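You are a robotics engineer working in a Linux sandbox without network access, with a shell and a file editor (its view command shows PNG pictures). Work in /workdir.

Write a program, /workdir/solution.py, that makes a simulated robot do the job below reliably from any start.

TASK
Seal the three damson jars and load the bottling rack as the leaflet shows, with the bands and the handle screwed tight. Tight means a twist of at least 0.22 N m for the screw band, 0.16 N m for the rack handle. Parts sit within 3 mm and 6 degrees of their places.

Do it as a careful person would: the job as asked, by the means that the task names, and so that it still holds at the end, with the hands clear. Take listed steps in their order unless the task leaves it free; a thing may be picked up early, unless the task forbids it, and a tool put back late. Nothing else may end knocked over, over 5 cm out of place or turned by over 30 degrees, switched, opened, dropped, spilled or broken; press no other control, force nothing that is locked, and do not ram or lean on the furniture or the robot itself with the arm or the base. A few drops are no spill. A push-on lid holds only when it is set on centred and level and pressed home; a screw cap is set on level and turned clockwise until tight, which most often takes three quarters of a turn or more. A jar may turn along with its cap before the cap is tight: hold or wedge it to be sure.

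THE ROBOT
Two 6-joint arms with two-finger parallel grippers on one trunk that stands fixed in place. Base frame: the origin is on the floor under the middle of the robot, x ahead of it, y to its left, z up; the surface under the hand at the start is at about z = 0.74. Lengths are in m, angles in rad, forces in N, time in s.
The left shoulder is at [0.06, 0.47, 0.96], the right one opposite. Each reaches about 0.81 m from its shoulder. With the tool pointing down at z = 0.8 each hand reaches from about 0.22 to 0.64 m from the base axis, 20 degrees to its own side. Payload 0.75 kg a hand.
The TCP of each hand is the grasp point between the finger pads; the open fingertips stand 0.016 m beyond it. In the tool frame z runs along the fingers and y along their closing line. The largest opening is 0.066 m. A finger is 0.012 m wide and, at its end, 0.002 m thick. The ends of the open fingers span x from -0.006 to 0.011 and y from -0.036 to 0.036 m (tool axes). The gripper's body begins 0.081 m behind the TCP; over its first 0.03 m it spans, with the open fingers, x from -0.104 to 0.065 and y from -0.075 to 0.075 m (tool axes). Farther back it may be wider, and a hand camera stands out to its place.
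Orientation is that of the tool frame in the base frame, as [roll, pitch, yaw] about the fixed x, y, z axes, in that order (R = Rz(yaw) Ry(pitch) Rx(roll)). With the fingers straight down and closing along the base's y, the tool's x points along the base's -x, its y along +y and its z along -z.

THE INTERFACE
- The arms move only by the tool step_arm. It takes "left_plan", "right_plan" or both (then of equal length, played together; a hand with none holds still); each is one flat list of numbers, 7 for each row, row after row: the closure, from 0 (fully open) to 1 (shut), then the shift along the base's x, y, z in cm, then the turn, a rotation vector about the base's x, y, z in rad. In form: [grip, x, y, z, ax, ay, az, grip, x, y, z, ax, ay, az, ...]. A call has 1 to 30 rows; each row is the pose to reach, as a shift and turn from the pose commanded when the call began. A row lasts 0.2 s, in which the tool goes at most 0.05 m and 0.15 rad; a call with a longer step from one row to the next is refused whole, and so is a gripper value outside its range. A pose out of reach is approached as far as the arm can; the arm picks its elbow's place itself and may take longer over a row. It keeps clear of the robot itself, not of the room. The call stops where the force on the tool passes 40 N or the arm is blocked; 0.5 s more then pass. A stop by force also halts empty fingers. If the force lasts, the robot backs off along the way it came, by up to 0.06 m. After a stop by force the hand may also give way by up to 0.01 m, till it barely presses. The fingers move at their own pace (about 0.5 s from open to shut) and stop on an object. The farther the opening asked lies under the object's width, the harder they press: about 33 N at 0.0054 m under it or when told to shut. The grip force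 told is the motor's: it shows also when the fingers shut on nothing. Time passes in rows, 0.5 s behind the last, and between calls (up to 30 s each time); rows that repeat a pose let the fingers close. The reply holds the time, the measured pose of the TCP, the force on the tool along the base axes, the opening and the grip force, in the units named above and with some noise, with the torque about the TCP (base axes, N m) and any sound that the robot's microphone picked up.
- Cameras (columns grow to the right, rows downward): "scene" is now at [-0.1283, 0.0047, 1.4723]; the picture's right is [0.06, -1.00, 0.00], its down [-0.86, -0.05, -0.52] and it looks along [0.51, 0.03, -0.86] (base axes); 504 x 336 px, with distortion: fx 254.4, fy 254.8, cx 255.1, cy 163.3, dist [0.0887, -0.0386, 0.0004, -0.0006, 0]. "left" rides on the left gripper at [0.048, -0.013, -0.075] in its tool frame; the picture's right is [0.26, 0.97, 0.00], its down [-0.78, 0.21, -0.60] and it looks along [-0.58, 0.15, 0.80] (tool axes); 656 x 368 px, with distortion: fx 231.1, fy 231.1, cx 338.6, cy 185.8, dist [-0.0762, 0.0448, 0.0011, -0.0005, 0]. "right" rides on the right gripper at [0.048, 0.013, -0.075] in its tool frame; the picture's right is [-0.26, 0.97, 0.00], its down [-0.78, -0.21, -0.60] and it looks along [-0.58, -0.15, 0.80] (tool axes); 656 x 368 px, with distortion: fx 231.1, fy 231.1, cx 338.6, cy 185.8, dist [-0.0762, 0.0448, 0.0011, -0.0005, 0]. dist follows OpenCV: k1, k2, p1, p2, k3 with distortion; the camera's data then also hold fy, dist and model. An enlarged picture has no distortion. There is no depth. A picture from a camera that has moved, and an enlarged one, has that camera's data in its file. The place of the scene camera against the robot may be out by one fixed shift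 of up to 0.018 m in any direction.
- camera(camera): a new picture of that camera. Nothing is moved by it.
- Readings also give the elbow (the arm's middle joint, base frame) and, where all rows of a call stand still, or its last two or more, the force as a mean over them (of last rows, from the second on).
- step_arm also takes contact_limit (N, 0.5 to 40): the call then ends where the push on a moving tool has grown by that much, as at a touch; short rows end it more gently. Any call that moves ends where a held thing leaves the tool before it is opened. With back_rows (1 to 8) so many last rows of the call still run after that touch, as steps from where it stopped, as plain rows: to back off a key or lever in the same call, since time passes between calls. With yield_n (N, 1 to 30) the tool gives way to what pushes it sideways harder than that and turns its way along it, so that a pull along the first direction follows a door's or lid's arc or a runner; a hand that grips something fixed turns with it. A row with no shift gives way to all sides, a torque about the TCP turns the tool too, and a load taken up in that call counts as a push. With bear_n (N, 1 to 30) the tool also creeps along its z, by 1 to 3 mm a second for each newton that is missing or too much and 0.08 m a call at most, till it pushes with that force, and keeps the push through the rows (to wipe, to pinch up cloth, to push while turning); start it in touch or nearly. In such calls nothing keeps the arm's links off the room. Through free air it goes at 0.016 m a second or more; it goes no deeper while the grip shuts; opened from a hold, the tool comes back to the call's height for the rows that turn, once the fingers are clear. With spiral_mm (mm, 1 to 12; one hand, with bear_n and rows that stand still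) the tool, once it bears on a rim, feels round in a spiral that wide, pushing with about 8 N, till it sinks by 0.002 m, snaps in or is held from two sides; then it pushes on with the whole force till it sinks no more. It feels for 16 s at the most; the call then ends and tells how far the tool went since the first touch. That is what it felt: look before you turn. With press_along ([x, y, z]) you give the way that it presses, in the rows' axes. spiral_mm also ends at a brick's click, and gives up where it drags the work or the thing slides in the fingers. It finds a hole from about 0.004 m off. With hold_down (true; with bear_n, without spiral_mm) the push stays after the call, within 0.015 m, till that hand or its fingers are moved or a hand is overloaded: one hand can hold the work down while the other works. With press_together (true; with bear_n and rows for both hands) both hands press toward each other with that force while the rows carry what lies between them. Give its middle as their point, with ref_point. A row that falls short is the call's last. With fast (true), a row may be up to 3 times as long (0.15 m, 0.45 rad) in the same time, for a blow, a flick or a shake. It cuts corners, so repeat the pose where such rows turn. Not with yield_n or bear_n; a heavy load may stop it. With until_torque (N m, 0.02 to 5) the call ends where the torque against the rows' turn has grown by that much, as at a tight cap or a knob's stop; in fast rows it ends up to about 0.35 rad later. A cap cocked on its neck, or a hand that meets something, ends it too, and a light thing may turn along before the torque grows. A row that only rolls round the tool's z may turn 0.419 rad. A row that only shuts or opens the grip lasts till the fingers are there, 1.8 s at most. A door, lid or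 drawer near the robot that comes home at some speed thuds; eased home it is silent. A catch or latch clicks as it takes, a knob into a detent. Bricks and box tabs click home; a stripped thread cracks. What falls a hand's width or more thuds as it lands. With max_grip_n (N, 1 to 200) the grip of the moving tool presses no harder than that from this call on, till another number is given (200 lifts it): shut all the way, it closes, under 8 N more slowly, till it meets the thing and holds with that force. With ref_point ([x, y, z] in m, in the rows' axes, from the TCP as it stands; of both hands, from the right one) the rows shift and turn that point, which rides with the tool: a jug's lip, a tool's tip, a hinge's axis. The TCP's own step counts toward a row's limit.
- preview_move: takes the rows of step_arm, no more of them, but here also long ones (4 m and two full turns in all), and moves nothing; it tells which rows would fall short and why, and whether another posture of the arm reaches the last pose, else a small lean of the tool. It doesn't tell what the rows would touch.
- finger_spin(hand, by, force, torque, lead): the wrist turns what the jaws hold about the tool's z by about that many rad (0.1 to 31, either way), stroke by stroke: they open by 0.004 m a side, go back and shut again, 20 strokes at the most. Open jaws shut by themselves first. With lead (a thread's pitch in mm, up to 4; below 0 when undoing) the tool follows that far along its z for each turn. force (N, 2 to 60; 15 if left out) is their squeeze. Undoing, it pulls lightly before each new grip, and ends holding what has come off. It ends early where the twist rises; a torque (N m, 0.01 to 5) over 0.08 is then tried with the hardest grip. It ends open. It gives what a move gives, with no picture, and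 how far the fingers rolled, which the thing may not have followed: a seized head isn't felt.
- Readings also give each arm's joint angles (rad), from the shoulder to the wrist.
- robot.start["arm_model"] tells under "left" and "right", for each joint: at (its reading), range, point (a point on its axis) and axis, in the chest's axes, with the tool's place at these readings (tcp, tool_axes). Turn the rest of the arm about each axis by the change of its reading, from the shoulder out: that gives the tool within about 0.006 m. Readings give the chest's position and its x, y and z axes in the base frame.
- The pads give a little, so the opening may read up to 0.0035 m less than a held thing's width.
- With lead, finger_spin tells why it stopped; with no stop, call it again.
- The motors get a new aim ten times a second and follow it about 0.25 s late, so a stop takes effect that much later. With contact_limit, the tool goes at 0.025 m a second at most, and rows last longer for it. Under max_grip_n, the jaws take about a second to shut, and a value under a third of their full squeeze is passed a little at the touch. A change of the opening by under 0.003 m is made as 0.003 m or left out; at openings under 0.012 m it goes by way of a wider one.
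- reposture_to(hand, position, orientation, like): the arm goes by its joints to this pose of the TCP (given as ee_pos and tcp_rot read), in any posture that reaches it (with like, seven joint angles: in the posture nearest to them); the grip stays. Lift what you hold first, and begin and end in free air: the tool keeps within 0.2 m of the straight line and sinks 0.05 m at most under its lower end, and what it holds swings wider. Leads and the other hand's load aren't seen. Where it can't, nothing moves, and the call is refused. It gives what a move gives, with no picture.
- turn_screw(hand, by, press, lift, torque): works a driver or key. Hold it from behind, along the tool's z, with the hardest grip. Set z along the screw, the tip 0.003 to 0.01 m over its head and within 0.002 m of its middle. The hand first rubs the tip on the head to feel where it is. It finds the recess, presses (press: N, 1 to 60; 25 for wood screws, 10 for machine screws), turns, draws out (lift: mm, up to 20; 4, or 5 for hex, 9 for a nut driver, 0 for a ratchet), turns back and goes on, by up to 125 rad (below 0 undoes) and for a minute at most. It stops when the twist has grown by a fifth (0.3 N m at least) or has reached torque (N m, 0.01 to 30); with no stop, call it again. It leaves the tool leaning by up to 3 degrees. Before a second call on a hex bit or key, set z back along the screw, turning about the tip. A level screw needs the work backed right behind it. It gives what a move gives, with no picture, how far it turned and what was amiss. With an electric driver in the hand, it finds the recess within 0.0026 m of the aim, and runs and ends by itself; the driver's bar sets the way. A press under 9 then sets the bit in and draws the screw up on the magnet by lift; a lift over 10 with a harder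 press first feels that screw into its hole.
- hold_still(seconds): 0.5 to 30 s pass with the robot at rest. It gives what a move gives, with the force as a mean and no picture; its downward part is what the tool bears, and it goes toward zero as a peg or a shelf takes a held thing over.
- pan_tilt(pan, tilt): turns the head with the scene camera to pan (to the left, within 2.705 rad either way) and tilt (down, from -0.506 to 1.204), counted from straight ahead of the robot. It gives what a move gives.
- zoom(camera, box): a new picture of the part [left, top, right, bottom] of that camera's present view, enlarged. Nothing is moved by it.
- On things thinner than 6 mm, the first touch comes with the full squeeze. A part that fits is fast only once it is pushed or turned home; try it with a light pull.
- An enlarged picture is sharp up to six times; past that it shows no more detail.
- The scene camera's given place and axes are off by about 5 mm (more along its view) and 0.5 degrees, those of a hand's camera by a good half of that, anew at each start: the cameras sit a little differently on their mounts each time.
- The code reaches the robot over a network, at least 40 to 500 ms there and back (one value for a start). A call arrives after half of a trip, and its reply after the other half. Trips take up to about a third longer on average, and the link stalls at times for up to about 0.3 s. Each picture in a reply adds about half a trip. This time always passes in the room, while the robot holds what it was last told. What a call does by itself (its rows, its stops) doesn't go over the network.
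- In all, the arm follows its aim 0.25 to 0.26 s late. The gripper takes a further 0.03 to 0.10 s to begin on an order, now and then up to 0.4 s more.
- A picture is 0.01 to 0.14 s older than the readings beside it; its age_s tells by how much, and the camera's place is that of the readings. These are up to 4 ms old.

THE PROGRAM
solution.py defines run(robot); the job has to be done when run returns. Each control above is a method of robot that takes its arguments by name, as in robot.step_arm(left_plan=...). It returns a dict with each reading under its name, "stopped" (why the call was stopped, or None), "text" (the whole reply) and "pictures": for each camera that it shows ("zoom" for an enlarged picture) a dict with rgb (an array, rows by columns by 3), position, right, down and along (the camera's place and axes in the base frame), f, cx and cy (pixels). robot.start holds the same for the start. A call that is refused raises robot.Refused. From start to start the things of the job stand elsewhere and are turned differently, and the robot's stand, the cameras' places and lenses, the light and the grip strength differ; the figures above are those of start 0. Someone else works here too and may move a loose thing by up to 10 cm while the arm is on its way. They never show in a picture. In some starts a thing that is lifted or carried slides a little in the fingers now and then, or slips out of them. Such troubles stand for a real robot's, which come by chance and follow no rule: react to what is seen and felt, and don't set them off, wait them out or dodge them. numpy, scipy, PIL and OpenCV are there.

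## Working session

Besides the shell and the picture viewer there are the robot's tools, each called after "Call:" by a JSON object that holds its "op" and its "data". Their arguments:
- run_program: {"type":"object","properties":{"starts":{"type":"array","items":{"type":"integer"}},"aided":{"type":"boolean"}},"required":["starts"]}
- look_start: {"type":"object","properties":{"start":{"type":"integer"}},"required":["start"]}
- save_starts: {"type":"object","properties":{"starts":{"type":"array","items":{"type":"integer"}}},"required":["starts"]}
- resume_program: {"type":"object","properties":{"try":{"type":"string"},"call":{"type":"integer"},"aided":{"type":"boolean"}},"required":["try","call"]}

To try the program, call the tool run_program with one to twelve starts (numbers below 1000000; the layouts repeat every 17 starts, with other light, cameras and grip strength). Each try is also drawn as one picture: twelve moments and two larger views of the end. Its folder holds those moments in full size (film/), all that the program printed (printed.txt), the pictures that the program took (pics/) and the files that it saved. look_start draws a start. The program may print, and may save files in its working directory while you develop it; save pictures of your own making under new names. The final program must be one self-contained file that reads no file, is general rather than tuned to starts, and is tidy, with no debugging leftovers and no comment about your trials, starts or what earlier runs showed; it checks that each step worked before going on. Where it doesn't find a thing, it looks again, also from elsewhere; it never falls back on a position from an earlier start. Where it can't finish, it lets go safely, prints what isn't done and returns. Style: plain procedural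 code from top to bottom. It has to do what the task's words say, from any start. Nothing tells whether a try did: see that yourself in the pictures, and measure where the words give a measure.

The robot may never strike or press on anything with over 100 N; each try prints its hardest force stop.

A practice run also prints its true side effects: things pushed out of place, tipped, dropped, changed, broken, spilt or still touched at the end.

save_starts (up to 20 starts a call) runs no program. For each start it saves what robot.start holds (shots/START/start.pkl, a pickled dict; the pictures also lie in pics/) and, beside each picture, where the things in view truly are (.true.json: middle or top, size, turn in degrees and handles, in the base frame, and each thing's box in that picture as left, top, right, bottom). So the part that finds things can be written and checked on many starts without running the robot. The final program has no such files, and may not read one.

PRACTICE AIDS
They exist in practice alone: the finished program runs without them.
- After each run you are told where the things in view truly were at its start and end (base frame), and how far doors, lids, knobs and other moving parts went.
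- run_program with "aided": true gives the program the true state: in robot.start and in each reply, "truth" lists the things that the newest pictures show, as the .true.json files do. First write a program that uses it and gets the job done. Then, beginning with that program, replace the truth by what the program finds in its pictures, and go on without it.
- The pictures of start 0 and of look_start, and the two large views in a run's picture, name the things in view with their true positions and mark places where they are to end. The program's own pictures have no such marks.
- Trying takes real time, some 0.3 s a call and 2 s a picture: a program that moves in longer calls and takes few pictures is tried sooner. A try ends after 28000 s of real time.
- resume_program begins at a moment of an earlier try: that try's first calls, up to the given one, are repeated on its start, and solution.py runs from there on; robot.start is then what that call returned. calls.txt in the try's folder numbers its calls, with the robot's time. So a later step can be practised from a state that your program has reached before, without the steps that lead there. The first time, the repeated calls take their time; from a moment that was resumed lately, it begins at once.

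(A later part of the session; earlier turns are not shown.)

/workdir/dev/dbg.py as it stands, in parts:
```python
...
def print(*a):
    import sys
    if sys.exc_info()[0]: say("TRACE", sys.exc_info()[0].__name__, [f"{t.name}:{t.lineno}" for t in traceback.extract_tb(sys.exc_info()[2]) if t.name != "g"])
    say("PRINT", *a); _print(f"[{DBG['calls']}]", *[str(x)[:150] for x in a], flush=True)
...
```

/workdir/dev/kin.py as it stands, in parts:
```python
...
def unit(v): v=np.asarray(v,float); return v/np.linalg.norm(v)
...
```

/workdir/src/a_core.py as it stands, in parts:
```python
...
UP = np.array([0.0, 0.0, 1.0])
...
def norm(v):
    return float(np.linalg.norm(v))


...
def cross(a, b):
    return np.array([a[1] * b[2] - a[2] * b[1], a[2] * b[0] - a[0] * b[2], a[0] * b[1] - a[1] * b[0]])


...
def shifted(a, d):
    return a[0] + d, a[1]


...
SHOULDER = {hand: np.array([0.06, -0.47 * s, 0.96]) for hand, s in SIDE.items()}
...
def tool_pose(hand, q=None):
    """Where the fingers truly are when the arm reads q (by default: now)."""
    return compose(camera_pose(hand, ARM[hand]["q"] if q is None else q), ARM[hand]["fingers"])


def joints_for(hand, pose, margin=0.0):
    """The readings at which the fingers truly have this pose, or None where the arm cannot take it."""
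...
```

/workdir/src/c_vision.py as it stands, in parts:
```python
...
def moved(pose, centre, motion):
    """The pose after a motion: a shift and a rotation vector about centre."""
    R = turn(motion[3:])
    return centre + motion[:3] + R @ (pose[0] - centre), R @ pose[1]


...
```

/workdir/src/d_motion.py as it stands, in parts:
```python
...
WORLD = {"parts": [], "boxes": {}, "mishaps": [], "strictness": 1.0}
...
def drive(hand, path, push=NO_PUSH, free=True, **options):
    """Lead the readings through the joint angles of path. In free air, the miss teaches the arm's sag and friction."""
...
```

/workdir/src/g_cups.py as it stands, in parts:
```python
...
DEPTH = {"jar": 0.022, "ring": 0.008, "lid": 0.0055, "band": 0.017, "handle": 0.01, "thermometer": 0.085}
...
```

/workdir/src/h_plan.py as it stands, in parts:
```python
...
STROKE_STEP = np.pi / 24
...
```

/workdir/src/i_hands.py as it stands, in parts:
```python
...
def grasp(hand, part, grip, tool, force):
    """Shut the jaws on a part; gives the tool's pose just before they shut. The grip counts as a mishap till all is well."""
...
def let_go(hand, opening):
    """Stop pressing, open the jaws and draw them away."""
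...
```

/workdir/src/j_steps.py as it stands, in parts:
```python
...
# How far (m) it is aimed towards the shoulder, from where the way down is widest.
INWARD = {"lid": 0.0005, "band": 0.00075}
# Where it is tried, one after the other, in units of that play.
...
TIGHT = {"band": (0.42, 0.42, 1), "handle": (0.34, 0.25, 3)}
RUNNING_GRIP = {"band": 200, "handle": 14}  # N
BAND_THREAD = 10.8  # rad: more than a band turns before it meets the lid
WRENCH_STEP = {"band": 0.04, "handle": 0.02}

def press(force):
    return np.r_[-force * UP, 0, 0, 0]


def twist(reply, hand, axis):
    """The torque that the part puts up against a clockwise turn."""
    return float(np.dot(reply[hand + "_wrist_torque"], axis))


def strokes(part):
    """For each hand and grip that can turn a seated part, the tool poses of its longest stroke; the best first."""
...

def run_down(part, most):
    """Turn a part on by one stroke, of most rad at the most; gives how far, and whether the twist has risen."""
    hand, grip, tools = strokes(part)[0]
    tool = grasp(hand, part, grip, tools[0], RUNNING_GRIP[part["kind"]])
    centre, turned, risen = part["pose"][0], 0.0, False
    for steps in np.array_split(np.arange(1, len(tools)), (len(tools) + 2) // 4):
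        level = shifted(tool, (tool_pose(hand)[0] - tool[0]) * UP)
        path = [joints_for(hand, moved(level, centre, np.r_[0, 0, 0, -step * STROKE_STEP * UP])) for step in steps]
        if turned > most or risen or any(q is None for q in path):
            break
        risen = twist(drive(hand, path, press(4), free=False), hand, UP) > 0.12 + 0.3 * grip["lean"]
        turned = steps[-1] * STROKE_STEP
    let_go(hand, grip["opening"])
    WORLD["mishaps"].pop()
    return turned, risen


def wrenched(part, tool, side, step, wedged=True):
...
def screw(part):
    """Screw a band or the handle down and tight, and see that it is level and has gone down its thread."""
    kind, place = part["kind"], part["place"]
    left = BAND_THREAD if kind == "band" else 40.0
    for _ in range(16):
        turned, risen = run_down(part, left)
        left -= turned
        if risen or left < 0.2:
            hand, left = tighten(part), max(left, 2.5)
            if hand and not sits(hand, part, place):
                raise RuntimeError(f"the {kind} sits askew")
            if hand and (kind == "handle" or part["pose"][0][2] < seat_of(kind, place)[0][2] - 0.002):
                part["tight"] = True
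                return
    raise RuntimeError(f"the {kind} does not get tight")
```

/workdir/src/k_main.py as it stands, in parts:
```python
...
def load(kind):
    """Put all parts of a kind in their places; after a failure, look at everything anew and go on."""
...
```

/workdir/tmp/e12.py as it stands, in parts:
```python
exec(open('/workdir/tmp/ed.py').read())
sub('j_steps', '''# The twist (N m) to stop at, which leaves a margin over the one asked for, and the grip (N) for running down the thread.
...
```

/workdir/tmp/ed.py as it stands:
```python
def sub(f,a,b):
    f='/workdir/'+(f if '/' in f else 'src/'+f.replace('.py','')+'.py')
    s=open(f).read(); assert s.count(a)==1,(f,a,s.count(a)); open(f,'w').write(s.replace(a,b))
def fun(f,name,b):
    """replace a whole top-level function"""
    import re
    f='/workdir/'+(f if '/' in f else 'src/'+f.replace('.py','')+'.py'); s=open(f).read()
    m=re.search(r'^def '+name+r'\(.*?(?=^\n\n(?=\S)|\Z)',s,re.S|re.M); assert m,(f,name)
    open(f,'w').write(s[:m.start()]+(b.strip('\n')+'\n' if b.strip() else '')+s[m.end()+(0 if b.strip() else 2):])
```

```bash
cd /workdir && cat tmp/g2.py | cut -c1-220; echo ----; cat tmp/g5.py | cut -c1-220; echo ----; cat tmp/g11.py | cut -c1-220
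```

```text
# collect the close views of handle / thermometer insertions with what followed
exec(open('/workdir/dev/vis.py').read())
import re
out=[]
for run in sorted(glob.glob('runs/03[689]_start*')+glob.glob('runs/04*_start*')):
    try: L=pickle.load(open(run+'/log.pkl','rb')); lines=open(run+'/debug.txt').read().split('\n')
    except Exception: continue
    V=L['views']
    for i,d in enumerate(V):
        if len(d['fits'])==1 and d['fits'][0].get('search')==0.0 and d['fits'][0].get('reach')==0.0005:
            kind={'rack':'handle','handle':'thermometer'}[d['fits'][0]['parts'][0][0]]
            k=[j for j,l in enumerate(lines) if f'fit v{i} ' in l][0]; overs=[]
            for l in lines[k+1:]:
                if ' fit v' in l or 'PRINT' in l: break
                m=re.search(r'over \[(.*)\]',l)
                if m: overs.append([float(x) for x in m[1].split()])
            out.append(dict(run=run[5:],i=i,kind=kind,a=V[i-1],d=d,overs=np.array(overs)))
pickle.dump(out,open('tmp/close.pkl','wb'))
for kind in ('handle','thermometer'):
    S=[o for o in out if o['kind']==kind]; runs=sorted({o['run'] for o in S})
    print(kind,len(S),[(r[4:].replace('start',''),sum(o['run']==r for o in S)) for r in runs])
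----
# outcome of insertions against the offset estimated with old and new sizes
exec(open('/workdir/dev/vis.py').read())
kind=sys.argv[1]; base={'handle':'rack','thermometer':'handle'}[kind]; rim=DEPTH[kind]*1e3+1
OLD={k:list(v) for k,v in SHAPE.items()}
def new(cr): return dict(handle=[tube(14,0,4,"tbBw",3.3),tube(8,4,95.4,"w"),tube(16.95,95.4,134.7,"tbTw",4.1)],thermometer=[tube(0.3,0,2,"b"),tube(1.3,2,4,""),tube(2.9,4,85.4,"w"),tube(20.8,85.4,98)],
  rack=[tube(104.6,0,4,"t"),tube(13.8,4,20,"tw"),tube(3,20,34.2,"tw")]+[tube(34.45,4,26,"tTw",31.5,*(cr*heading(np.pi/2+k*2*np.pi/3))[:2]) for k in range(3)])
def est(o):
    a,d=o['a'],o['d']; va,v=o['va'],o['v']
    F=[f for f in a['fits'] if f['parts'][0][0]==kind]; best={'fit':{'good':-1}}
    for f in F: best=f if f['fit']['good']>best['fit']['good']+0.07 else best
    h=align([va],[(kind,best['fit']['pose'])],[0.003]*3+[0.06]*3,0.0,best['covers'],0.001)
    pose=compose(d['tool'],compose(invert(a['tool']),h['pose'])); pad=d['tool'][0]+d['tool'][1]@np.array([0,0,0.008])
    fit=refine(lambda m:[(v,None)+seen_edges(v,kind,moved(pose,pad,m),best['covers'])],pad,[0.0001]*3+[0.01]*3,np.zeros(6),0.0008)
    foot=moved(pose,pad,fit['motion'])[0]
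    g=[f for f in a['fits'] if f['parts'][0][0]==base][-1]; b=align([va],[(base,g['fit']['pose'])],g['spread'],0.0,g['covers'],0.0007)
    f=d['fits'][0]; start=(f['parts'][0][1][0]+b['pose'][0]-g['fit']['pose'][0],f['parts'][0][1][1])
    r=align([v],[(base,start)],f['spread'],0.0,f['covers'],f['reach'])
    top=r['pose'][0]+r['pose'][1][:,2]*(0.034 if kind=='handle' else 0.135)
    return (foot-top)*1e3,h['good'],fit['good']
rows=[]
for o in pickle.load(open('tmp/close.pkl','rb')):
    if o['kind']!=kind or len(o['overs'])<2: continue
    o['va'],o['v']=mkview(o['a']),mkview(o['d']); SHAPE.update(OLD); e0=est(o); SHAPE.update(new(66.0)); e1=est(o); ov=o['overs']; del o['va'],o['v']
    ok=ov[:,2].min()<rim-4; j=np.argmax(ov[:,2]<rim+0.7) if (ov[:,2]<rim+0.7).any() else len(ov)-1; j=max(j,1)
    s=np.clip((ov[j-1,2]-rim)/(ov[j-1,2]-ov[j,2]+1e-9),0,1); at=ov[j-1]+s*(ov[j]-ov[j-1])
    rows.append((o['run'],o['i'],ok,at,e1[0]-e0[0],e0[1:],e1[1:],ov[:,2].min()))
pickle.dump(rows,open(f'tmp/out_{kind}.pkl','wb'))
for name,k in (('old',0),('new',1)):
    R=np.array([norm((r[3]+k*r[4])[:2]) for r in rows]); ok=np.array([r[2] for r in rows])
    print(name,[f"{lo}-{hi}: {ok[(R>=lo)&(R<hi)].sum()}/{((R>=lo)&(R<hi)).sum()}" for lo,hi in ((0,.4),(.4,.7),(.7,1),(1,1.4),(1.4,2),(2,9))],'good',np.mean([r[5+k] for r in rows],0))
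print('delta',np.mean([r[4] for r in rows],0),np.std([r[4] for r in rows],0))
----
exec(open('/workdir/dev/vis.py').read())
from scipy.optimize import minimize
C={(o['run'],o['i']):o for o in pickle.load(open('tmp/close.pkl','rb'))}
X=[];ok=[]
for r in pickle.load(open('tmp/out_handle.pkl','rb')):
    d=C[r[0],r[1]]['d']; inw=-unit((d['tool'][0]-SHOULDER[d['hand']])*[1,1,0]); e=r[3]+r[4]; X.append([e@inw,e@cross(UP,inw)]); ok.append(r[2])
X=np.array(X);ok=np.array(ok)
for free in (0,1):
    def nll(p):
        z=(p[0]-np.linalg.norm(X-free*p[2:],axis=1))/abs(p[1]); pr=np.clip(1/(1+np.exp(-z)),.02,.98); return -np.log(np.where(ok,pr,1-pr)).sum()
    m=minimize(nll,[1,0.4,0,0],method='Nelder-Mead'); print('handle %.1f'%m.fun,m.x)
```

```bash
cd /workdir && diff -rq src bak/11 ; cat > tmp/g12.py <<'E'
# handle insertions in the runs with the refitted sizes: where the foot passed the rim, and whether it went in
exec(open('/workdir/dev/vis.py').read())
import re
from scipy.optimize import minimize
X=[];ok=[];names=[]
rim=DEPTH['handle']*1e3+1
for run in sorted(glob.glob('runs/04[12]_start*')):
    L=pickle.load(open(run+'/log.pkl','rb')); lines=open(run+'/debug.txt').read().split('\n')
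    for i,d in enumerate(L['views']):
        if len(d['fits'])==1 and d['fits'][0].get('search')==0.0 and d['fits'][0].get('reach')==0.0005 and d['fits'][0]['parts'][0][0]=='rack':
            k=[j for j,l in enumerate(lines) if f'fit v{i} ' in l][0]; ov=[]
            for l in lines[k+1:]:
                if ' fit v' in l or 'PRINT' in l: break
                m=re.search(r'over \[(.*)\]',l)
                if m: ov.append([float(x) for x in m[1].split()])
            ov=np.array(ov)
            if len(ov)<2: continue
            j=np.argmax(ov[:,2]<rim+0.7) if (ov[:,2]<rim+0.7).any() else len(ov)-1; j=max(j,1)
            s=np.clip((ov[j-1,2]-rim)/(ov[j-1,2]-ov[j,2]+1e-9),0,1); at=ov[j-1]+s*(ov[j]-ov[j-1])
            inw=-unit((d['tool'][0]-SHOULDER[d['hand']])*[1,1,0])
            X.append([at@inw,at@cross(UP,inw)]); ok.append(ov[:,2].min()<rim-4); names.append(run[-3:]+d['hand'][0])
X=np.array(X);ok=np.array(ok)
print(' '.join(f"{n}{'+' if o else '-'}({x[0]:.1f},{x[1]:.1f})" for n,x,o in zip(names,X,ok)))
for free in (0,1):
    def nll(p):
        z=(p[0]-np.linalg.norm(X-free*p[2:],axis=1))/abs(p[1]); pr=np.clip(1/(1+np.exp(-z)),.02,.98); return -np.log(np.where(ok,pr,1-pr)).sum()
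    m=minimize(nll,[1,0.4,0,0],method='Nelder-Mead'); print('handle %.1f'%m.fun,m.x.round(2).tolist())
E
python3 tmp/g12.py
```

```text
Only in src: a_core.py
Only in src: c_vision.py
Only in src: d_motion.py
Only in bak/11: dev
Only in src: e_space.py
Only in src: f_look.py
Only in src: g_cups.py
Only in src: g_find.py
Only in src: h_plan.py
Only in src: i_hands.py
Only in src: j_steps.py
Only in src: k_main.py
Only in bak/11: solution.py
Only in bak/11: src
188r+(-0.2,0.1) 192l+(-0.3,0.1) 194l+(-0.5,0.0) 195l+(-0.7,-0.0) 197l+(-0.4,0.3) 198l+(-0.6,-0.1) 202l+(-0.6,0.0) 203l+(-0.6,-0.2) 187r+(-0.8,0.2) 189l-(-1.3,-0.4) 189l+(-0.0,0.2) 190l-(-1.7,-0.1) 190l-(-2.2,0.0) 190l-(-1.6,-0.1) 190l-(-0.6,-0.4) 190l-(0.7,0.5) 190l-(-1.2,0.2) 190l-(-2.7,-0.9) 190l+(0.2,-1.1) 191l+(-1.4,-0.1) 193r-(-2.2,-0.5) 193r+(-0.3,0.1) 196r-(-3.8,-0.3) 196r-(-2.2,-0.3) 196r-(-0.1,1.7) 196r+(0.0,-0.1) 199r+(-1.9,0.1) 200r+(-0.6,0.0)
handle 10.3 [1.22, 0.32, 0.0, -0.0]
handle 9.9 [1.06, 0.3, -0.25, 0.02]
```

```bash
cd /workdir && diff -rq src bak/11/src; cat > tmp/e1.py <<'E'
exec(open('/workdir/tmp/ed.py').read())
sub('j_steps','INWARD = {"lid": 0.0005, "band": 0.00075}','INWARD = {"lid": 0.0005, "band": 0.00075, "handle": 0.0004}')
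sub('j_steps','''RUNNING_GRIP = {"band": 200, "handle": 14}  # N
''','''RUNNING_GRIP = {"band": 200, "handle": 14}  # N
SINKING = {"band": 0.02, "handle": 0.003}  # m: where the fingers sink farther in a stroke, they slip on a part that is home
''')
fun('j_steps','run_down','''def run_down(part, most):
    """Turn a part on by one stroke, of most rad at the most; gives how far, and whether it has met resistance."""
    hand, grip, tools = strokes(part)[0]
    tool = grasp(hand, part, grip, tools[0], RUNNING_GRIP[part["kind"]])
    centre, turned, heights, resists = part["pose"][0], 0.0, [], False
    for steps in np.array_split(np.arange(1, len(tools)), (len(tools) + 2) // 4):
        level = shifted(tool, (tool_pose(hand)[0] - tool[0]) * UP)
        path = [joints_for(hand, moved(level, centre, np.r_[0, 0, 0, -step * STROKE_STEP * UP])) for step in steps]
        if turned > most or resists or any(q is None for q in path):
            break
        reply, turned = drive(hand, path, press(4), free=False), steps[-1] * STROKE_STEP
        heights.append(tool_pose(hand)[0][2])
        resists = twist(reply, hand, UP) > 0.12 + 0.3 * grip["lean"] or heights[0] - heights[-1] > SINKING[part["kind"]]
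    let_go(hand, grip["opening"])
    WORLD["mishaps"].pop()
    return turned, resists
''')
sub('j_steps','''        turned, risen = run_down(part, left)
        left -= turned
        if risen or left < 0.2:''','''        turned, resists = run_down(part, left)
        left -= turned
        if resists or left < 0.2:''')
E
python3 tmp/e1.py && diff src/j_steps.py bak/11/src/j_steps.py | head -60; cat src/c_vision.py
```

```text
8c8
< INWARD = {"lid": 0.0005, "band": 0.00075, "handle": 0.0004}
---
> INWARD = {"lid": 0.0005, "band": 0.00075}
198d197
< SINKING = {"band": 0.02, "handle": 0.003}  # m: where the fingers sink farther in a stroke, they slip on a part that is home
225c224
<     """Turn a part on by one stroke, of most rad at the most; gives how far, and whether it has met resistance."""
---
>     """Turn a part on by one stroke, of most rad at the most; gives how far, and whether the twist has risen."""
228c227
<     centre, turned, heights, resists = part["pose"][0], 0.0, [], False
---
>     centre, turned, risen = part["pose"][0], 0.0, False
232c231
<         if turned > most or resists or any(q is None for q in path):
---
>         if turned > most or risen or any(q is None for q in path):
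234,236c233,234
<         reply, turned = drive(hand, path, press(4), free=False), steps[-1] * STROKE_STEP
<         heights.append(tool_pose(hand)[0][2])
<         resists = twist(reply, hand, UP) > 0.12 + 0.3 * grip["lean"] or heights[0] - heights[-1] > SINKING[part["kind"]]
---
>         risen = twist(drive(hand, path, press(4), free=False), hand, UP) > 0.12 + 0.3 * grip["lean"]
>         turned = steps[-1] * STROKE_STEP
239c237
<     return turned, resists
---
>     return turned, risen
294c292
<         turned, resists = run_down(part, left)
---
>         turned, risen = run_down(part, left)
296c294
<         if resists or left < 0.2:
---
>         if risen or left < 0.2:
# ---------------------------------------------------------------- the parts' shapes

def tube(r_out, z0, z1, edges="tbw", r_in=0.0, x=0.0, y=0.0):
    """A tube or cylinder, sizes in mm. Edges that show: t(op) and b(ottom) rims, T and B inner rims, w(all).

    A g among them marks glass, which hides only glass.
    """
    return (x / 1e3, y / 1e3, r_in / 1e3, r_out / 1e3, z0 / 1e3, z1 / 1e3, edges)


CUPS = [0.066 * heading(np.pi / 2 + k * 2 * np.pi / 3) for k in range(3)]
SHAPE = {
    "rack": [tube(104.6, 0, 4, "t"), tube(13.8, 4, 20, "tw"), tube(3, 20, 34.2, "tw")]
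    + [tube(34.45, 4, 26, "tTw", 31.5, 1e3 * c[0], 1e3 * c[1]) for c in CUPS],
    "jar": [tube(30, 0, 64, "bwg"), tube(26, 64, 84, "g"), tube(20.2, 84, 92, "g"), tube(27.3, 3, 63, "w"),
            tube(23, 63, 81, "")],
    "ring": [tube(26, 0, 2.4, "tbTBw", 21)],
    "lid": [tube(26, 0, 9.2)],
    "band": [tube(29.6, 0, 3.6, "bB", 28), tube(29.35, 3.6, 22.9, "tw", 28), tube(28.4, 21.6, 23.7, "TB", 20)],
    "handle": [tube(14, 0, 4, "tbBw", 3.3), tube(8, 4, 95.4, "w"), tube(16.95, 95.4, 134.7, "tbTw", 4.1)],
    "thermometer": [tube(0.3, 0, 2, "b"), tube(1.3, 2, 4, ""), tube(2.9, 4, 85.4, "w"), tube(20.8, 85.4, 98)],
}
# Between the fingers, a band's wall mirrors them and loses its colour; there it is known by all of its edges instead.
SHAPE["held band"] = SHAPE["band"][:2] + [tube(28.4, 21.6, 23.7, "tTB", 20)]
# Arcs that show on a jar's glass top: radius, height, from and to which angle off the viewer, darker inside (1) or out.
JAR_ARCS = [(20.0, 84.3, 0, 50, -1), (23.2, 80.7, 0, 150, 1), (26.7, 78.0, 0, 90, 1), (26.4, 80.4, 0, 30, -1),
            (25.9, 83.9, 30, 180, 1), (20.0, 91.9, 70, 180, 1), (20.6, 84.0, 135, 180, 1), (29.3, 65.3, 60, 115, 1)]
HEIGHT = {kind: max(t[5] for t in tubes) for kind, tubes in SHAPE.items()}
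RADIUS = {kind: max(t[3] for t in tubes) for kind, tubes in SHAPE.items()}
SIZE = {kind: np.hypot(HEIGHT[kind], RADIUS[kind]) for kind in SHAPE}
# Parts that stand out by their colour are found by their outline in this mix of the log red, green and blue.
TINT = {"ring": np.array([1.0, -1.0, 0.0]), "band": np.array([0.4, 0.6, -1.0]), "jar": np.array([-0.5, -0.4, -0.3])}


def middle(kind, pose):
    return pose[0] + pose[1][:, 2] * HEIGHT[kind] / 2


def opaque(kind):
    return [t for t in SHAPE[kind] if "g" not in t[6]]


def hidden(eye, points, tubes, slack=0.0003):
    """Which of the points lie behind one of the tubes, seen from eye (all in the tubes' frame)."""
    ray, out = points - eye, np.zeros(len(points), bool)
    a = ray[:, 0] ** 2 + ray[:, 1] ** 2 + 1e-18
    dz = np.where(np.abs(ray[:, 2]) < 1e-9, 1e-9, ray[:, 2])
    for x, y, r_in, r_out, z0, z1, _ in tubes:
        ox, oy = eye[0] - x, eye[1] - y
        b, c = ray[:, 0] * ox + ray[:, 1] * oy, ox * ox + oy * oy
        t0, t1 = (z0 + slack - eye[2]) / dz, (z1 - slack - eye[2]) / dz
        square = b * b - a * (c - (r_out - slack) ** 2)
        root = np.sqrt(np.maximum(square, 0))
        enter = np.maximum(np.maximum(np.minimum(t0, t1), 0), (-b - root) / a)
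        leave = np.minimum(np.minimum(np.maximum(t0, t1), 1), (-b + root) / a)
        hit = (square > 0) & (enter < leave)
        if r_in > 0:
            square = b * b - a * (c - (r_in + slack) ** 2)
            root = np.sqrt(np.maximum(square, 0))
            hit &= ~((square > 0) & ((-b - root) / a <= enter) & ((-b + root) / a >= leave))
        out |= hit
    return out


def outline(kind, pose, eye, step):
    """Points on the part's visible edges, a step apart, with their tangents and outward directions."""
    eye, layers = pose[1].T @ (eye - pose[0]), {}
    for x, y, r_in, r_out, z0, z1, edges in SHAPE[kind]:
        found = layers.setdefault("g" in edges, [np.zeros((0, 9))])
        for mark, r, z, cap, wall in (("t", r_out, z1, 1, 1), ("b", r_out, z0, -1, 1),
                                      ("T", r_in, z1, 1, -1), ("B", r_in, z0, -1, -1)):
            if mark in edges:
                a = np.linspace(0, 2 * np.pi, max(8, int(2 * np.pi * r / step)), endpoint=False)
                radial = np.stack([np.cos(a), np.sin(a), 0 * a], 1)
                P = [x, y, z] + r * radial
                rim = np.hstack([P, radial[:, [1, 0, 2]] * [-1, 1, 0], wall * radial + cap * UP])
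                if kind in TINT:
                    rim = rim[cap * (eye[2] - z) * wall * ((eye - P) * radial).sum(1) < 0]
                found.append(rim)
        off = np.hypot(eye[0] - x, eye[1] - y)
        if "w" in edges and off > r_out:
            n = max(1, int((z1 - z0) / step))
            heights = np.outer(z0 + (z1 - z0) * (np.arange(n) + 0.5) / n, UP)
            for sign in (-1, 1):
                radial = heading(np.arctan2(eye[1] - y, eye[0] - x) + sign * np.arccos(r_out / off))
                found.append(np.hstack([[x, y, 0] + r_out * radial + heights, np.tile(np.r_[UP, radial], (n, 1))]))
    layers = {glass: np.vstack(found) for glass, found in layers.items()}
    found = [P[~hidden(eye, P[:, :3], SHAPE[kind] if glass else opaque(kind))] for glass, P in layers.items()]
    for r, z, start, end, sign in JAR_ARCS if kind == "jar" else ():
        a = np.arange(np.radians(start), np.radians(end), 700 * step / r) + 350 * step / r
        a = np.arctan2(eye[1], eye[0]) + np.r_[a, -a]
        radial = np.stack([np.cos(a), np.sin(a), 0 * a], 1)
        found.append(np.hstack([(r * radial + z * UP) / 1e3, radial[:, [1, 0, 2]] * [-1, 1, 0], sign * radial]))
    found = np.vstack(found)
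    return pose[0] + found[:, :3] @ pose[1].T, found[:, 3:6] @ pose[1].T, found[:, 6:] @ pose[1].T


# ---------------------------------------------------------------- pictures

def project(view, points):
    X = (np.asarray(points) - view["pose"][0]) @ view["pose"][1]
    depth = np.maximum(X[..., 2], 1e-3)
    x, y = X[..., 0] / depth, X[..., 1] / depth
    if view["dist"] is not None:
        k1, k2, p1, p2, k3 = view["dist"]
        r2 = np.minimum(x * x + y * y, 4.0)
        k = 1 + r2 * (k1 + r2 * (k2 + r2 * k3))
        x, y = x * k + 2 * p1 * x * y + p2 * (r2 + 2 * x * x), y * k + p1 * (r2 + 2 * y * y) + 2 * p2 * x * y
    return np.stack([view["cx"] + view["fx"] * x, view["cy"] + view["fy"] * y], -1)


def read_view(picture):
    """A picture with its camera's data as read; "log" is its smoothed logarithm, "mask" what is not to be used."""
    u, _, vt = np.linalg.svd(np.stack([picture["right"], picture["down"], picture["along"]], 1))
    rgb = np.asarray(picture["rgb"])
    return {"rgb": rgb, "log": cv2.GaussianBlur(np.log(rgb.astype(np.float32) + 20), (0, 0), 0.8),
            "pose": (np.array(picture["position"], float), u @ vt), "mask": np.zeros(rgb.shape[:2], bool),
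            "fx": picture["f"], "fy": picture.get("fy", picture["f"]), "cx": picture["cx"], "cy": picture["cy"],
            "dist": picture.get("dist")}


def in_view(view, pixels, border=3):
    rows, cols = view["mask"].shape
    u, v = pixels[..., 0], pixels[..., 1]
    inside = (u > border) & (u < cols - 1 - border) & (v > border) & (v < rows - 1 - border)
    inside[inside] = ~view["mask"][v[inside].astype(int), u[inside].astype(int)]
    return inside


def pixel_size(view, point):
    """The length in m that one pixel covers at a point."""
    return max(0.03, (point - view["pose"][0]) @ view["pose"][1][:, 2]) / view["fx"]


def sample(image, pixels):
    pixels = pixels.astype(np.float32)
    return cv2.remap(image, pixels[..., 0], pixels[..., 1], cv2.INTER_LINEAR, borderMode=cv2.BORDER_REPLICATE)


def image_edges(view, P, tangent, outward):
    """Pixels of edge points, and the edges' outward normals in the picture."""
    p = project(view, P)
    along = project(view, P + 1e-4 * tangent) - p
    n = along[:, ::-1] * [1, -1] / (np.linalg.norm(along, axis=1)[:, None] + 1e-12)
    n *= np.where(((project(view, P + 1e-4 * outward) - p) * n).sum(1) < 0, -1, 1)[:, None]
    return p, n


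def seen_edges(view, kind, pose, covers=(), spacing=5.0):
    """A part's edge points that no other part (covers: kind and pose) hides, with their pixels and normals."""
    eye = view["pose"][0]
    P, tangent, outward = outline(kind, pose, eye, max(spacing * pixel_size(view, pose[0]), 0.0008))
    keep = (P - eye) @ view["pose"][1][:, 2] > 0.02
    for other, (p, R) in covers:
        keep &= ~hidden(R.T @ (eye - p), (P - p) @ R, opaque(other), -0.0003)
    return (P[keep],) + image_edges(view, P[keep], tangent[keep], outward[keep])


def nearest_edges(view, tint, p, n, reach):
    """For each pixel, the offset along its normal to the best edge within about reach pixels, and that edge's weight."""
    step = max(0.5, reach / 6)
    s = np.arange(-np.ceil(2 * reach / step) - 2, np.ceil(2 * reach / step) + 2.5) * step
    line = p[:, None] + s[:, None] * n[:, None]
    side = (n[:, ::-1] * [1, -1])[:, None]
    profile = sum(sample(view["log"], line + k * side) for k in (-1.2, 0, 1.2)) / 3
    rise = (profile[:, 2:] - profile[:, :-2]) / min(2 * step, 2.5)
    g = np.linalg.norm(rise, axis=2) if tint is None else np.maximum(-rise @ tint, 0) * 1.5
    peaks = (g[:, 1:-1] > g[:, :-2]) & (g[:, 1:-1] >= g[:, 2:])
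    score = np.sqrt(np.minimum(g[:, 1:-1], 0.3)) * peaks * np.exp(-0.5 * (s[2:-2] / reach) ** 2)
    i, rows = score.argmax(1) + 1, np.arange(len(g))
    a, b, c = g[rows, i - 1], g[rows, i], g[rows, i + 1]
    real = score.max(1) > 0
    offset = s[i + 1] + step * 0.5 * (a - c) / np.minimum(a - 2 * b + c, -1e-9) * real
    return offset, np.clip((b - 0.012) / 0.05, 0, 1) * real


def edge_field(view, tint, blur):
    """Two images that tell each pixel's edge direction, weighted by how distinct the edge is."""
    key = (None if tint is None else tuple(tint), round(blur, 1))
    if key not in view:
        for old in [old for old in view if isinstance(old, tuple)][:-3]:
            del view[old]
        image = view["log"] if tint is None else (view["log"] @ tint.astype(np.float32))[..., None]
        gy, gx = np.gradient(image, axis=(0, 1))
        xx, yy, xy = (gx * gx).sum(2), (gy * gy).sum(2), (gx * gy).sum(2)
        if tint is None:
            shading = sum(np.square(cv2.GaussianBlur(g, (0, 0), 3)).sum(2) for g in (gx, gy))
            field = np.dstack([xx - yy, 2 * xy]) / (xx + yy + 3 * shading + 0.04 ** 2)[..., None]
        else:
            field = -np.dstack([gx, gy]) / np.sqrt(xx + yy + 0.08 ** 2)[..., None]
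        field[view["mask"]] = 0
        field[[0, -1]] = field[:, [0, -1]] = 0
        view[key] = cv2.GaussianBlur(field.astype(np.float32), (0, 0), blur)
    return view[key]


def edge_match(view, tint, pixels, n, blur):
    """How well edges with normals n lie on the picture's edges, summed, for each row of their pixels."""
    if tint is None:
        n = np.stack([n[:, 0] ** 2 - n[:, 1] ** 2, 2 * n[:, 0] * n[:, 1]], 1)
    return np.einsum("spk,pk->s", sample(edge_field(view, tint, blur), pixels), n)


def moved(pose, centre, motion):
    """The pose after a motion: a shift and a rotation vector about centre."""
    R = turn(motion[3:])
    return centre + motion[:3] + R @ (pose[0] - centre), R @ pose[1]


def match_shifts(view, parts, shifts, stride, covers, spacing=8.0):
    """How well the parts' edges lie on the picture's after each of the shifts, which are a stride (pixels) apart."""
    score, count = np.zeros(len(shifts)), 1
    for i, (kind, pose) in enumerate(parts):
        P, p, n = seen_edges(view, kind, pose, list(covers) + parts[:i] + parts[i + 1:], spacing)
        if len(p):
            flow = (project(view, P + 1e-3 * EYE[:, None]) - p).reshape(3, -1) / 1e-3
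            score += edge_match(view, TINT.get(kind), p + (shifts @ flow).reshape(len(shifts), -1, 2), n, 0.6 * stride)
            count += len(p)
    return score / count


def slide(view, parts, centre, spread, motion, reach, depth, covers, rolls):
    """Search a grid around motion, reach across the line of sight and depth along it, for the best matches of edges."""
    size, (eye, axes), now = pixel_size(view, centre), view["pose"], centre + motion[:3]
    stride = max(0.7, reach / size / 11)
    steps = np.arange(-np.ceil(reach / size / stride), np.ceil(reach / size / stride) + 1) * stride
    ray, freedom = unit(now - eye), np.diag(np.square(spread[:3]))
    to_pixels = (project(view, now + 1e-3 * EYE) - project(view, now)).T / 1e-3
    across = freedom @ to_pixels.T @ np.linalg.inv(to_pixels @ freedom @ to_pixels.T)
    depths = np.linspace(-depth, depth, 5) if depth > 2 * stride * size else [0.0]
    grid = np.stack(np.meshgrid(steps, steps, depths), -1).reshape(-1, 3) @ np.vstack([across.T, ray])
    peaks = []
    for roll in rolls:
        trial = np.r_[motion[:3], turn_of(turn(roll * (UP if spread[3] < spread[5] else ray)) @ turn(motion[3:]))]
        score = match_shifts(view, [(kind, moved(pose, centre, trial)) for kind, pose in parts], grid, stride, covers)
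        score *= np.exp(-0.01 * np.square((motion[:3] + grid) / spread[:3]).sum(1))
        for _ in range(3):
            i = score.argmax()
            peaks.append((score[i], trial + np.r_[grid[i], 0, 0, 0]))
            apart = grid - grid[i]
            score[np.linalg.norm(apart - 0.8 * np.outer(apart @ ray, ray), axis=1) < 2.2 * stride * size] = -1
    peaks.sort(key=lambda peak: -peak[0])
    return [motion for score, motion in peaks[:4] if score >= min(0.7 * peaks[0][0], peaks[0][0])]


def refine(edges_at, centre, spread, motion, reach):
    """Least squares for the motion that lays edges on the pictures'.

    edges_at(motion) lists (view, tint, points, pixels, normals); spread is the prior's (3 m, 3 rad); reach is in m.
    """
    prior, motion = np.diag(1 / np.square(spread)), np.array(motion, float)
    fit = {"motion": motion, "good": 0.0, "count": 0, "info": 0 * prior}
    for wide in list(reach * 0.75 ** np.arange(max(2, int(np.log(reach / 0.0002) / 0.29)))) + [0]:
        rows = []
        for view, tint, P, p, n in edges_at(motion):
            keep = in_view(view, p)
            if keep.any():
                P, p, n, size = P[keep], p[keep], n[keep], pixel_size(view, centre)
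                floor = max(1.0, 0.0003 / size)
                width = max(floor, wide / size)
                offset, weight = nearest_edges(view, tint, p, n, width)
                J = np.stack([((project(view, P + 1e-4 * d) - p) * n).sum(1) for d in EYE], 1) / 1e-4
                J = np.hstack([J, np.cross(P - centre - motion[:3], J)])
                rows.append(np.column_stack([J / width, offset / width, weight, np.full(len(P), width / floor)]))
        if not rows:
            return fit
        rows = np.vstack(rows)
        J, offset, weight, step = rows[:, :6], rows[:, 6], rows[:, 7], np.zeros(6)
        trust = min(1.0, 60 / len(rows)) / 0.4 ** 2
        for _ in range(4):
            w = trust * weight / (1 + ((offset - J @ step) / 0.5) ** 2)
            info = (J * w[:, None]).T @ J
            step = np.linalg.solve(info + prior, J.T @ (w * offset) - prior @ motion)
        motion = np.r_[motion[:3] + step[:3], turn_of(turn(step[3:]) @ turn(motion[3:]))]
        good = float(np.mean((np.abs(offset - J @ step) * rows[:, 8] < 0.9) * np.minimum(1, 2 * weight)))
        fit = {"motion": motion, "good": good, "count": len(rows), "info": info}
    return fit


def align(views, parts, spread, search=0.0, covers=(), reach=0.001, roll=0.0):
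    """Fit parts (kind and pose), moving as one body, to the views; fit["pose"] is that of the first part.

    They may be off by search (m) and roll (rad) as a whole, and after that their edges by reach (m).
    """
    centre = middle(*parts[0])

    def edges_at(motion):
        now = [(k, moved(pose, centre, motion)) for k, pose in parts]
        return [(view, TINT.get(k)) + seen_edges(view, k, pose, list(covers) + now[:i] + now[i + 1:])
                for view in views for i, (k, pose) in enumerate(now)]

    starts, spread, rolls = [np.zeros(6)], np.array(spread), np.linspace(-roll, roll, 5 if roll else 1)
    if search:
        depth = min(0.016, 2 / norm(unit(centre - views[0]["pose"][0]) / spread[:3]))
        starts = [slide(views[0], parts, centre, spread, rough, 0.3 * search, 0.6 * depth, covers, 0.3 * rolls)[0]
                  for rough in slide(views[0], parts, centre, spread, starts[0], search, depth, covers, rolls)]
    fit = max((refine(edges_at, centre, spread, start, max(reach, search / 25)) for start in starts),
              key=lambda fit: fit["good"] * fit["count"] ** 0.3 - 0.02 * norm(fit["motion"] / spread) ** 2)
    fit["pose"], fit["centre"] = moved(parts[0][1], centre, fit["motion"]), centre + fit["motion"][:3]
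    return fit
```

```bash
cd /workdir && cat src/f_look.py src/g_cups.py
```

```text
# ---------------------------------------------------------------- looking with the hands' cameras

SIGHT = unit([-0.25, 0.0, 0.97])  # a line of sight, in the tool's axes, that passes well clear of the fingers


def hand_view(hand, points=None):
    """A picture from a hand's camera, enlarged to the points if any, with the camera's true pose and the fingers masked."""
    arm = ARM[hand]
    if points is None:
        view = read_view(order("camera", camera=hand)["pictures"][hand])
    else:
        box = zoom_box(dict(arm["lens"], pose=camera_pose(hand, arm["q"])), points)
        view = read_view(order("zoom", camera=hand, box=box)["pictures"]["zoom"])
    q = inverse(hand, compose(view["pose"], invert(arm["mount"])))
    arm["q"] = view["q"] = q if q is not None and np.abs(q - arm["q"]).max() < 0.05 else arm["q"]
    view.update(pose=camera_pose(hand, view["q"]), tool=tool_pose(hand, view["q"]), hand=hand)
    mask_fingers(view, arm["width"])
    return view


def zoom_box(lens, points):
    """The part of a camera's picture, of the same proportions, that holds the points."""
    whole = np.array(lens["rgb"].shape[1::-1], float)
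    pixels = np.clip(project(lens, points), 0, whole)
    half = whole / 2 * np.clip((np.ptp(pixels, axis=0) / whole).max(), 0.2, 1)
    centre = np.clip((pixels.min(0) + pixels.max(0)) / 2, half, whole - half)
    return np.r_[centre - half, centre + half].round().tolist()


def surroundings(kind, pose, margin):
    """Points around a part, a margin away from it."""
    points = carried(pose, part_spheres(kind))[:, :3]
    return np.vstack([points + margin * d for d in np.vstack([EYE, -EYE])])


def mask_fingers(view, width):
    mask = np.zeros(view["mask"].shape, np.uint8)
    p, R = view["tool"]
    for side in (-1, 1):
        for near, far in ((0, 15), (15, 30), (30, 44), (44, 52), (52, 64), (64, 75)):
            corners = np.array(finger_section(near, width, side) + finger_section(far, width, side))
            corners[:, 0] *= np.where(corners[:, 2] < -0.03, 1.15, 1)
            pixels = np.clip(project(view, p + corners @ R.T), -4000, 4000).astype(np.int32)
            cv2.fillConvexPoly(mask, cv2.convexHull(pixels), 1)
    rim = int(0.006 * view["fx"]) + 2
    view["mask"] = cv2.dilate(mask, np.ones((2 * rim + 1, 2 * rim + 1), np.uint8)) > 0


def finger_edges(width):
    """Points on the fingers' outlines near their tips, with tangents and outward directions, in the tool's frame."""
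    rows = []
    for s in (-1, 1):
        front, back = np.array([0.0071, s * width / 2, TIP]), np.array([-0.0026, s * width / 2, TIP])
        for start, along, outward, n in ((front, back - front, (0, -s, 1), 8),
                                         (front + [0, s * 0.0017, 0], (0.0042, s * 0.0079, -0.0196), (1, s, 1), 12),
                                         (back, (-0.0101, s * 0.0028, -0.0264), (-1, -s, 0), 12)):
            rows += [np.r_[start + np.array(along) * (i + 1) / (n + 1), unit(along), unit(outward)] for i in range(n)]
    return np.split(np.array(rows), 3, axis=1)


def calibrate_fingers(hand, views):
    """Find where the open fingers lie from the camera, which sits a little off its given place."""
    arm, centre = ARM[hand], TIP * UP
    P, tangent, outward = finger_edges(arm["width"])
    views = [dict(view, pose=arm["mount"], mask=np.zeros_like(view["mask"])) for view in views]

    def edges_at(motion):
        p, R = moved((np.zeros(3), EYE), centre, motion)
        return [(view, -np.ones(3) / 3, p + P @ R.T) + image_edges(view, p + P @ R.T, tangent @ R.T, outward @ R.T)
                for view in views]

    fit = refine(edges_at, centre, [0.004] * 3 + [0.004] * 3, np.zeros(6), 0.006)
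    if fit["good"] < 0.5:
        raise RuntimeError(f"the {hand} fingers are not seen")
    arm["fingers"] = compose(invert(arm["mount"]), moved((np.zeros(3), EYE), centre, fit["motion"]))


def viewpoints(hand, target, distance, height, tries=200):
    """Joint angles from which a hand's camera sees the target at this distance, the gripper staying this high."""
    random, found, spheres = np.random.default_rng(0), [], tool_spheres(hand)
    outward = np.arctan2(*(target - SHOULDER[hand])[1::-1])
    for veer, lean, spin in random.uniform([-0.7, -0.5, -1.6], [0.7, 0.8, 1.6], (tries, 3)):
        R = rz(outward + veer) @ ry(-lean) @ rz(spin) @ DOWN
        q = joints_for(hand, (target - R @ (distance * SIGHT + ARM[hand]["mount"][0]), R), 0.06)
        if q is not None:
            around = arm_spheres(hand, q, spheres)
            if headroom(around) > height and gap(around) > 0.025:
                found.append(q)
    return found


def rack_sighting(hand, view, search):
    """The rack's pose in the camera's frame, with the weights (a 6 by 6 root of information) of its errors; or None."""
    fit = align([view], [("rack", WORLD["rack"]["pose"])], [0.03] * 3 + [0.08] * 3, search, reach=0.003,
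                roll=0.1 if search > 0.02 else 0.0)
    if fit["good"] < 0.4 or fit["count"] < 80:
        return None
    axes = np.kron(np.eye(2), view["pose"][1])
    scatter = np.linalg.inv(axes.T @ fit["info"] @ axes + np.eye(6)) + np.diag([0.0003 ** 2] * 3 + [0.002 ** 2] * 3)
    return hand, view["q"], compose(invert(view["pose"]), fit["pose"]), np.linalg.cholesky(np.linalg.inv(scatter)).T


def solve_errors(sightings):
    """The arms' errors and the rack's place that explain all sightings best."""
    p, R = WORLD["rack"]["pose"]

    def unpack(x):
        errors = {hand: x[3 + 24 * i:27 + 24 * i] * ERROR_SPREAD for i, hand in enumerate(SIDE)}
        return errors, (p + [0.03 * x[0], 0.03 * x[1], 0], rz(0.2 * x[2]) @ R)

    def misses(x):
        (errors, rack), out = unpack(x), [x]
        for hand, q, seen, weights in sightings:
            expected = compose(invert(camera_pose(hand, q, errors[hand])), rack)
            out.append(weights @ np.r_[middle("rack", expected) - middle("rack", seen),
                                       cv2.Rodrigues(expected[1] @ seen[1].T)[0].ravel()])
        return np.concatenate(out)

    start = np.concatenate([np.zeros(3)] + [ARM[hand]["errors"] / ERROR_SPREAD for hand in SIDE])
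    best = least_squares(misses, start, max_nfev=4)
    best = least_squares(misses, best.x, loss="soft_l1", f_scale=2.0, max_nfev=6)
    errors, WORLD["rack"]["pose"] = unpack(best.x)
    for hand in SIDE:
        ARM[hand]["errors"] = errors[hand]
    return np.abs(best.fun[51:]).reshape(-1, 6).mean(1)


def calibrate_arm(hand, sightings):
    """Look at the rack from postures far apart and learn where the arm's camera and fingers truly are."""
    target, views, visited = middle("rack", WORLD["rack"]["pose"]), [], []
    choices = viewpoints(hand, target, 0.29, 0.14) + viewpoints(hand, target, 0.23, 0.125)
    for _ in range(min(12, len(choices))):
        seen = sum(sighting[0] == hand for sighting in sightings)
        if seen == 7:
            break
        if seen:
            q = max(choices, key=lambda q: min(norm((q - other) * [3, 2, 2, 1, 1.5, 0.6]) for other in visited))
        else:
            q = sorted(choices, key=lambda q: abs(q[3]) + abs(q[5]) - q[4])[len(visited)]
        visited.append(q)
        travel(hand, q)
        view = hand_view(hand)
        views.append(view)
        if len(views) <= 3:
            calibrate_fingers(hand, views)
            view["tool"] = tool_pose(hand, view["q"])
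            mask_fingers(view, ARM[hand]["width"])
        sighting = rack_sighting(hand, view, 0.05 if seen < 3 else 0.02)
        if sighting:
            sightings.append(sighting)
            solve_errors(sightings)
    if sum(sighting[0] == hand for sighting in sightings) < 4:
        raise RuntimeError(f"the {hand} camera does not find the rack")
    park(hand)


def table_grid(step, height=0.0):
    """Points over the part of the table that the arms can work on."""
    x, y = np.meshgrid(np.arange(0.19, 0.77, step), np.arange(-0.6, 0.69, step))
    return np.dstack([x, y, np.full_like(x, TABLE + height)])


def joined_view(camera, lens, points, times):
    """Enlarged pictures of all the points, put together into one; lens is a plain picture from that camera."""
    whole, pixels = np.array(lens["rgb"].shape[1::-1], float), project(lens, points)
    pixels = pixels[((pixels > 0) & (pixels < whole)).all(1)]
    size, low, high = whole / times, pixels.min(0), pixels.max(0)
    counts, tiles = np.ceil((high - low) / (size - 5)).astype(int), []
    for cell in np.ndindex(*counts):
        corner = np.clip((low + high - size) / 2 + (cell - (counts - 1) / 2) * (size - 5), 0, whole - size)
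        if ((pixels > corner + 3) & (pixels < corner + size - 3)).all(1).any():
            tiles.append(order("zoom", camera=camera, box=np.r_[corner, corner + size].tolist())["pictures"]["zoom"])
    f = times * lens["fx"]
    spans = [(np.array([[0, 0], tile["rgb"].shape[1::-1]]) - [tile["cx"], tile["cy"]]) * f / tile["f"] for tile in tiles]
    centre = -np.min(spans, axis=(0, 1))
    cols, rows = (np.max(spans, axis=(0, 1)) + centre).astype(int)
    rgb, filled = np.zeros((rows, cols, 3), np.uint8), np.zeros((rows, cols), bool)
    for tile, span in zip(tiles, spans):
        warp = np.column_stack([np.eye(2) * f / tile["f"], span[0] + centre])
        inside = cv2.warpAffine(np.ones(tile["rgb"].shape[:2], np.float32), warp, (cols, rows)) > 0.999
        laid, shared = cv2.warpAffine(np.asarray(tile["rgb"]), warp, (cols, rows)), inside & filled
        gain = (rgb[shared].sum(0) + 1.0) / (laid[shared].sum(0) + 1.0)
        rgb[inside] = np.minimum(gain * laid[inside], 255)
        filled |= inside
    view = read_view(dict(tiles[-1], rgb=rgb, f=f, fy=f, cx=centre[0], cy=centre[1]))
    view["mask"] = cv2.dilate(np.uint8(~filled), np.ones((9, 9), np.uint8)) > 0
    return view


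def scene_view():
    """The whole table, enlarged, from the head."""
    for hand in SIDE:
        park(hand)
    lens = read_view(order("camera", camera="scene")["pictures"]["scene"])
    return joined_view("scene", lens, np.vstack([*table_grid(0.02), *table_grid(0.02, 0.11)]), 5)


# ---------------------------------------------------------------- the places in the rack

STEPS = ("jar", "ring", "lid", "band", "handle", "thermometer")
FLAT = ("ring", "lid", "band")
LONG = ("handle", "thermometer")
PLACES = CUPS + [np.zeros(3)]
# What a part sits on, how high over that part's foot, how deep it goes over or into it, and how far it screws down.
BASE = {"jar": "rack", "ring": "jar", "lid": "ring", "band": "lid", "handle": "rack", "thermometer": "handle"}
SEAT = {"jar": 0.004, "ring": 0.084, "lid": 0.0028, "band": -0.0062, "handle": 0.024, "thermometer": 0.05}
DEPTH = {"jar": 0.022, "ring": 0.008, "lid": 0.0055, "band": 0.017, "handle": 0.01, "thermometer": 0.085}
THREAD = {"band": 0.0048, "handle": 0.0035}


def loose(*kinds):
    return [part for part in WORLD["parts"] if not part.get("done") and (part["kind"] in kinds or not kinds)]


def stack(place):
    """The parts that are in a cup (0, 1, 2) or on the stud (3), from the bottom up."""
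    return sorted((part for part in WORLD["parts"] if part.get("place") == place), key=lambda part: STEPS.index(part["kind"]))


def open_places(kind):
    """The places that are ready for a part of this kind."""
    places, below = ((3,), LONG.index(kind)) if kind in LONG else ((0, 1, 2), STEPS.index(kind))
    return [place for place in places if len(stack(place)) == below]


def base_of(kind, place):
    return WORLD["rack"] if BASE[kind] == "rack" else next(part for part in stack(place) if part["kind"] == BASE[kind])


def seat_of(kind, place):
    """The pose in which a part is put in a place."""
    p, R = base_of(kind, place)["pose"]
    return p + R @ (SEAT[kind] * UP + (PLACES[place] if BASE[kind] == "rack" else 0)), EYE


def levelled(pose):
    return np.r_[pose[0][:2], TABLE], rz(np.arctan2(pose[1][1, 0], pose[1][0, 0]))


def move_rack(pose):
    """Take the rack to have this pose, and all that is in it to be in its place."""
    WORLD["rack"]["pose"] = pose
    for place in range(len(PLACES)):
        for part in stack(place):
            sunk = THREAD[part["kind"]] if part.get("tight") else 0.0
            part["pose"] = seat_of(part["kind"], place)[0] - sunk * UP, pose[1]


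def forget(part):
    WORLD["parts"] = [other for other in WORLD["parts"] if other is not part]


def others_than(*skip):
    """Kind and pose of the parts that are not in a hand, but for these."""
    return [(part["kind"], part["pose"]) for part in WORLD["parts"]
            if not part.get("hand") and not any(part is other for other in skip)]
```

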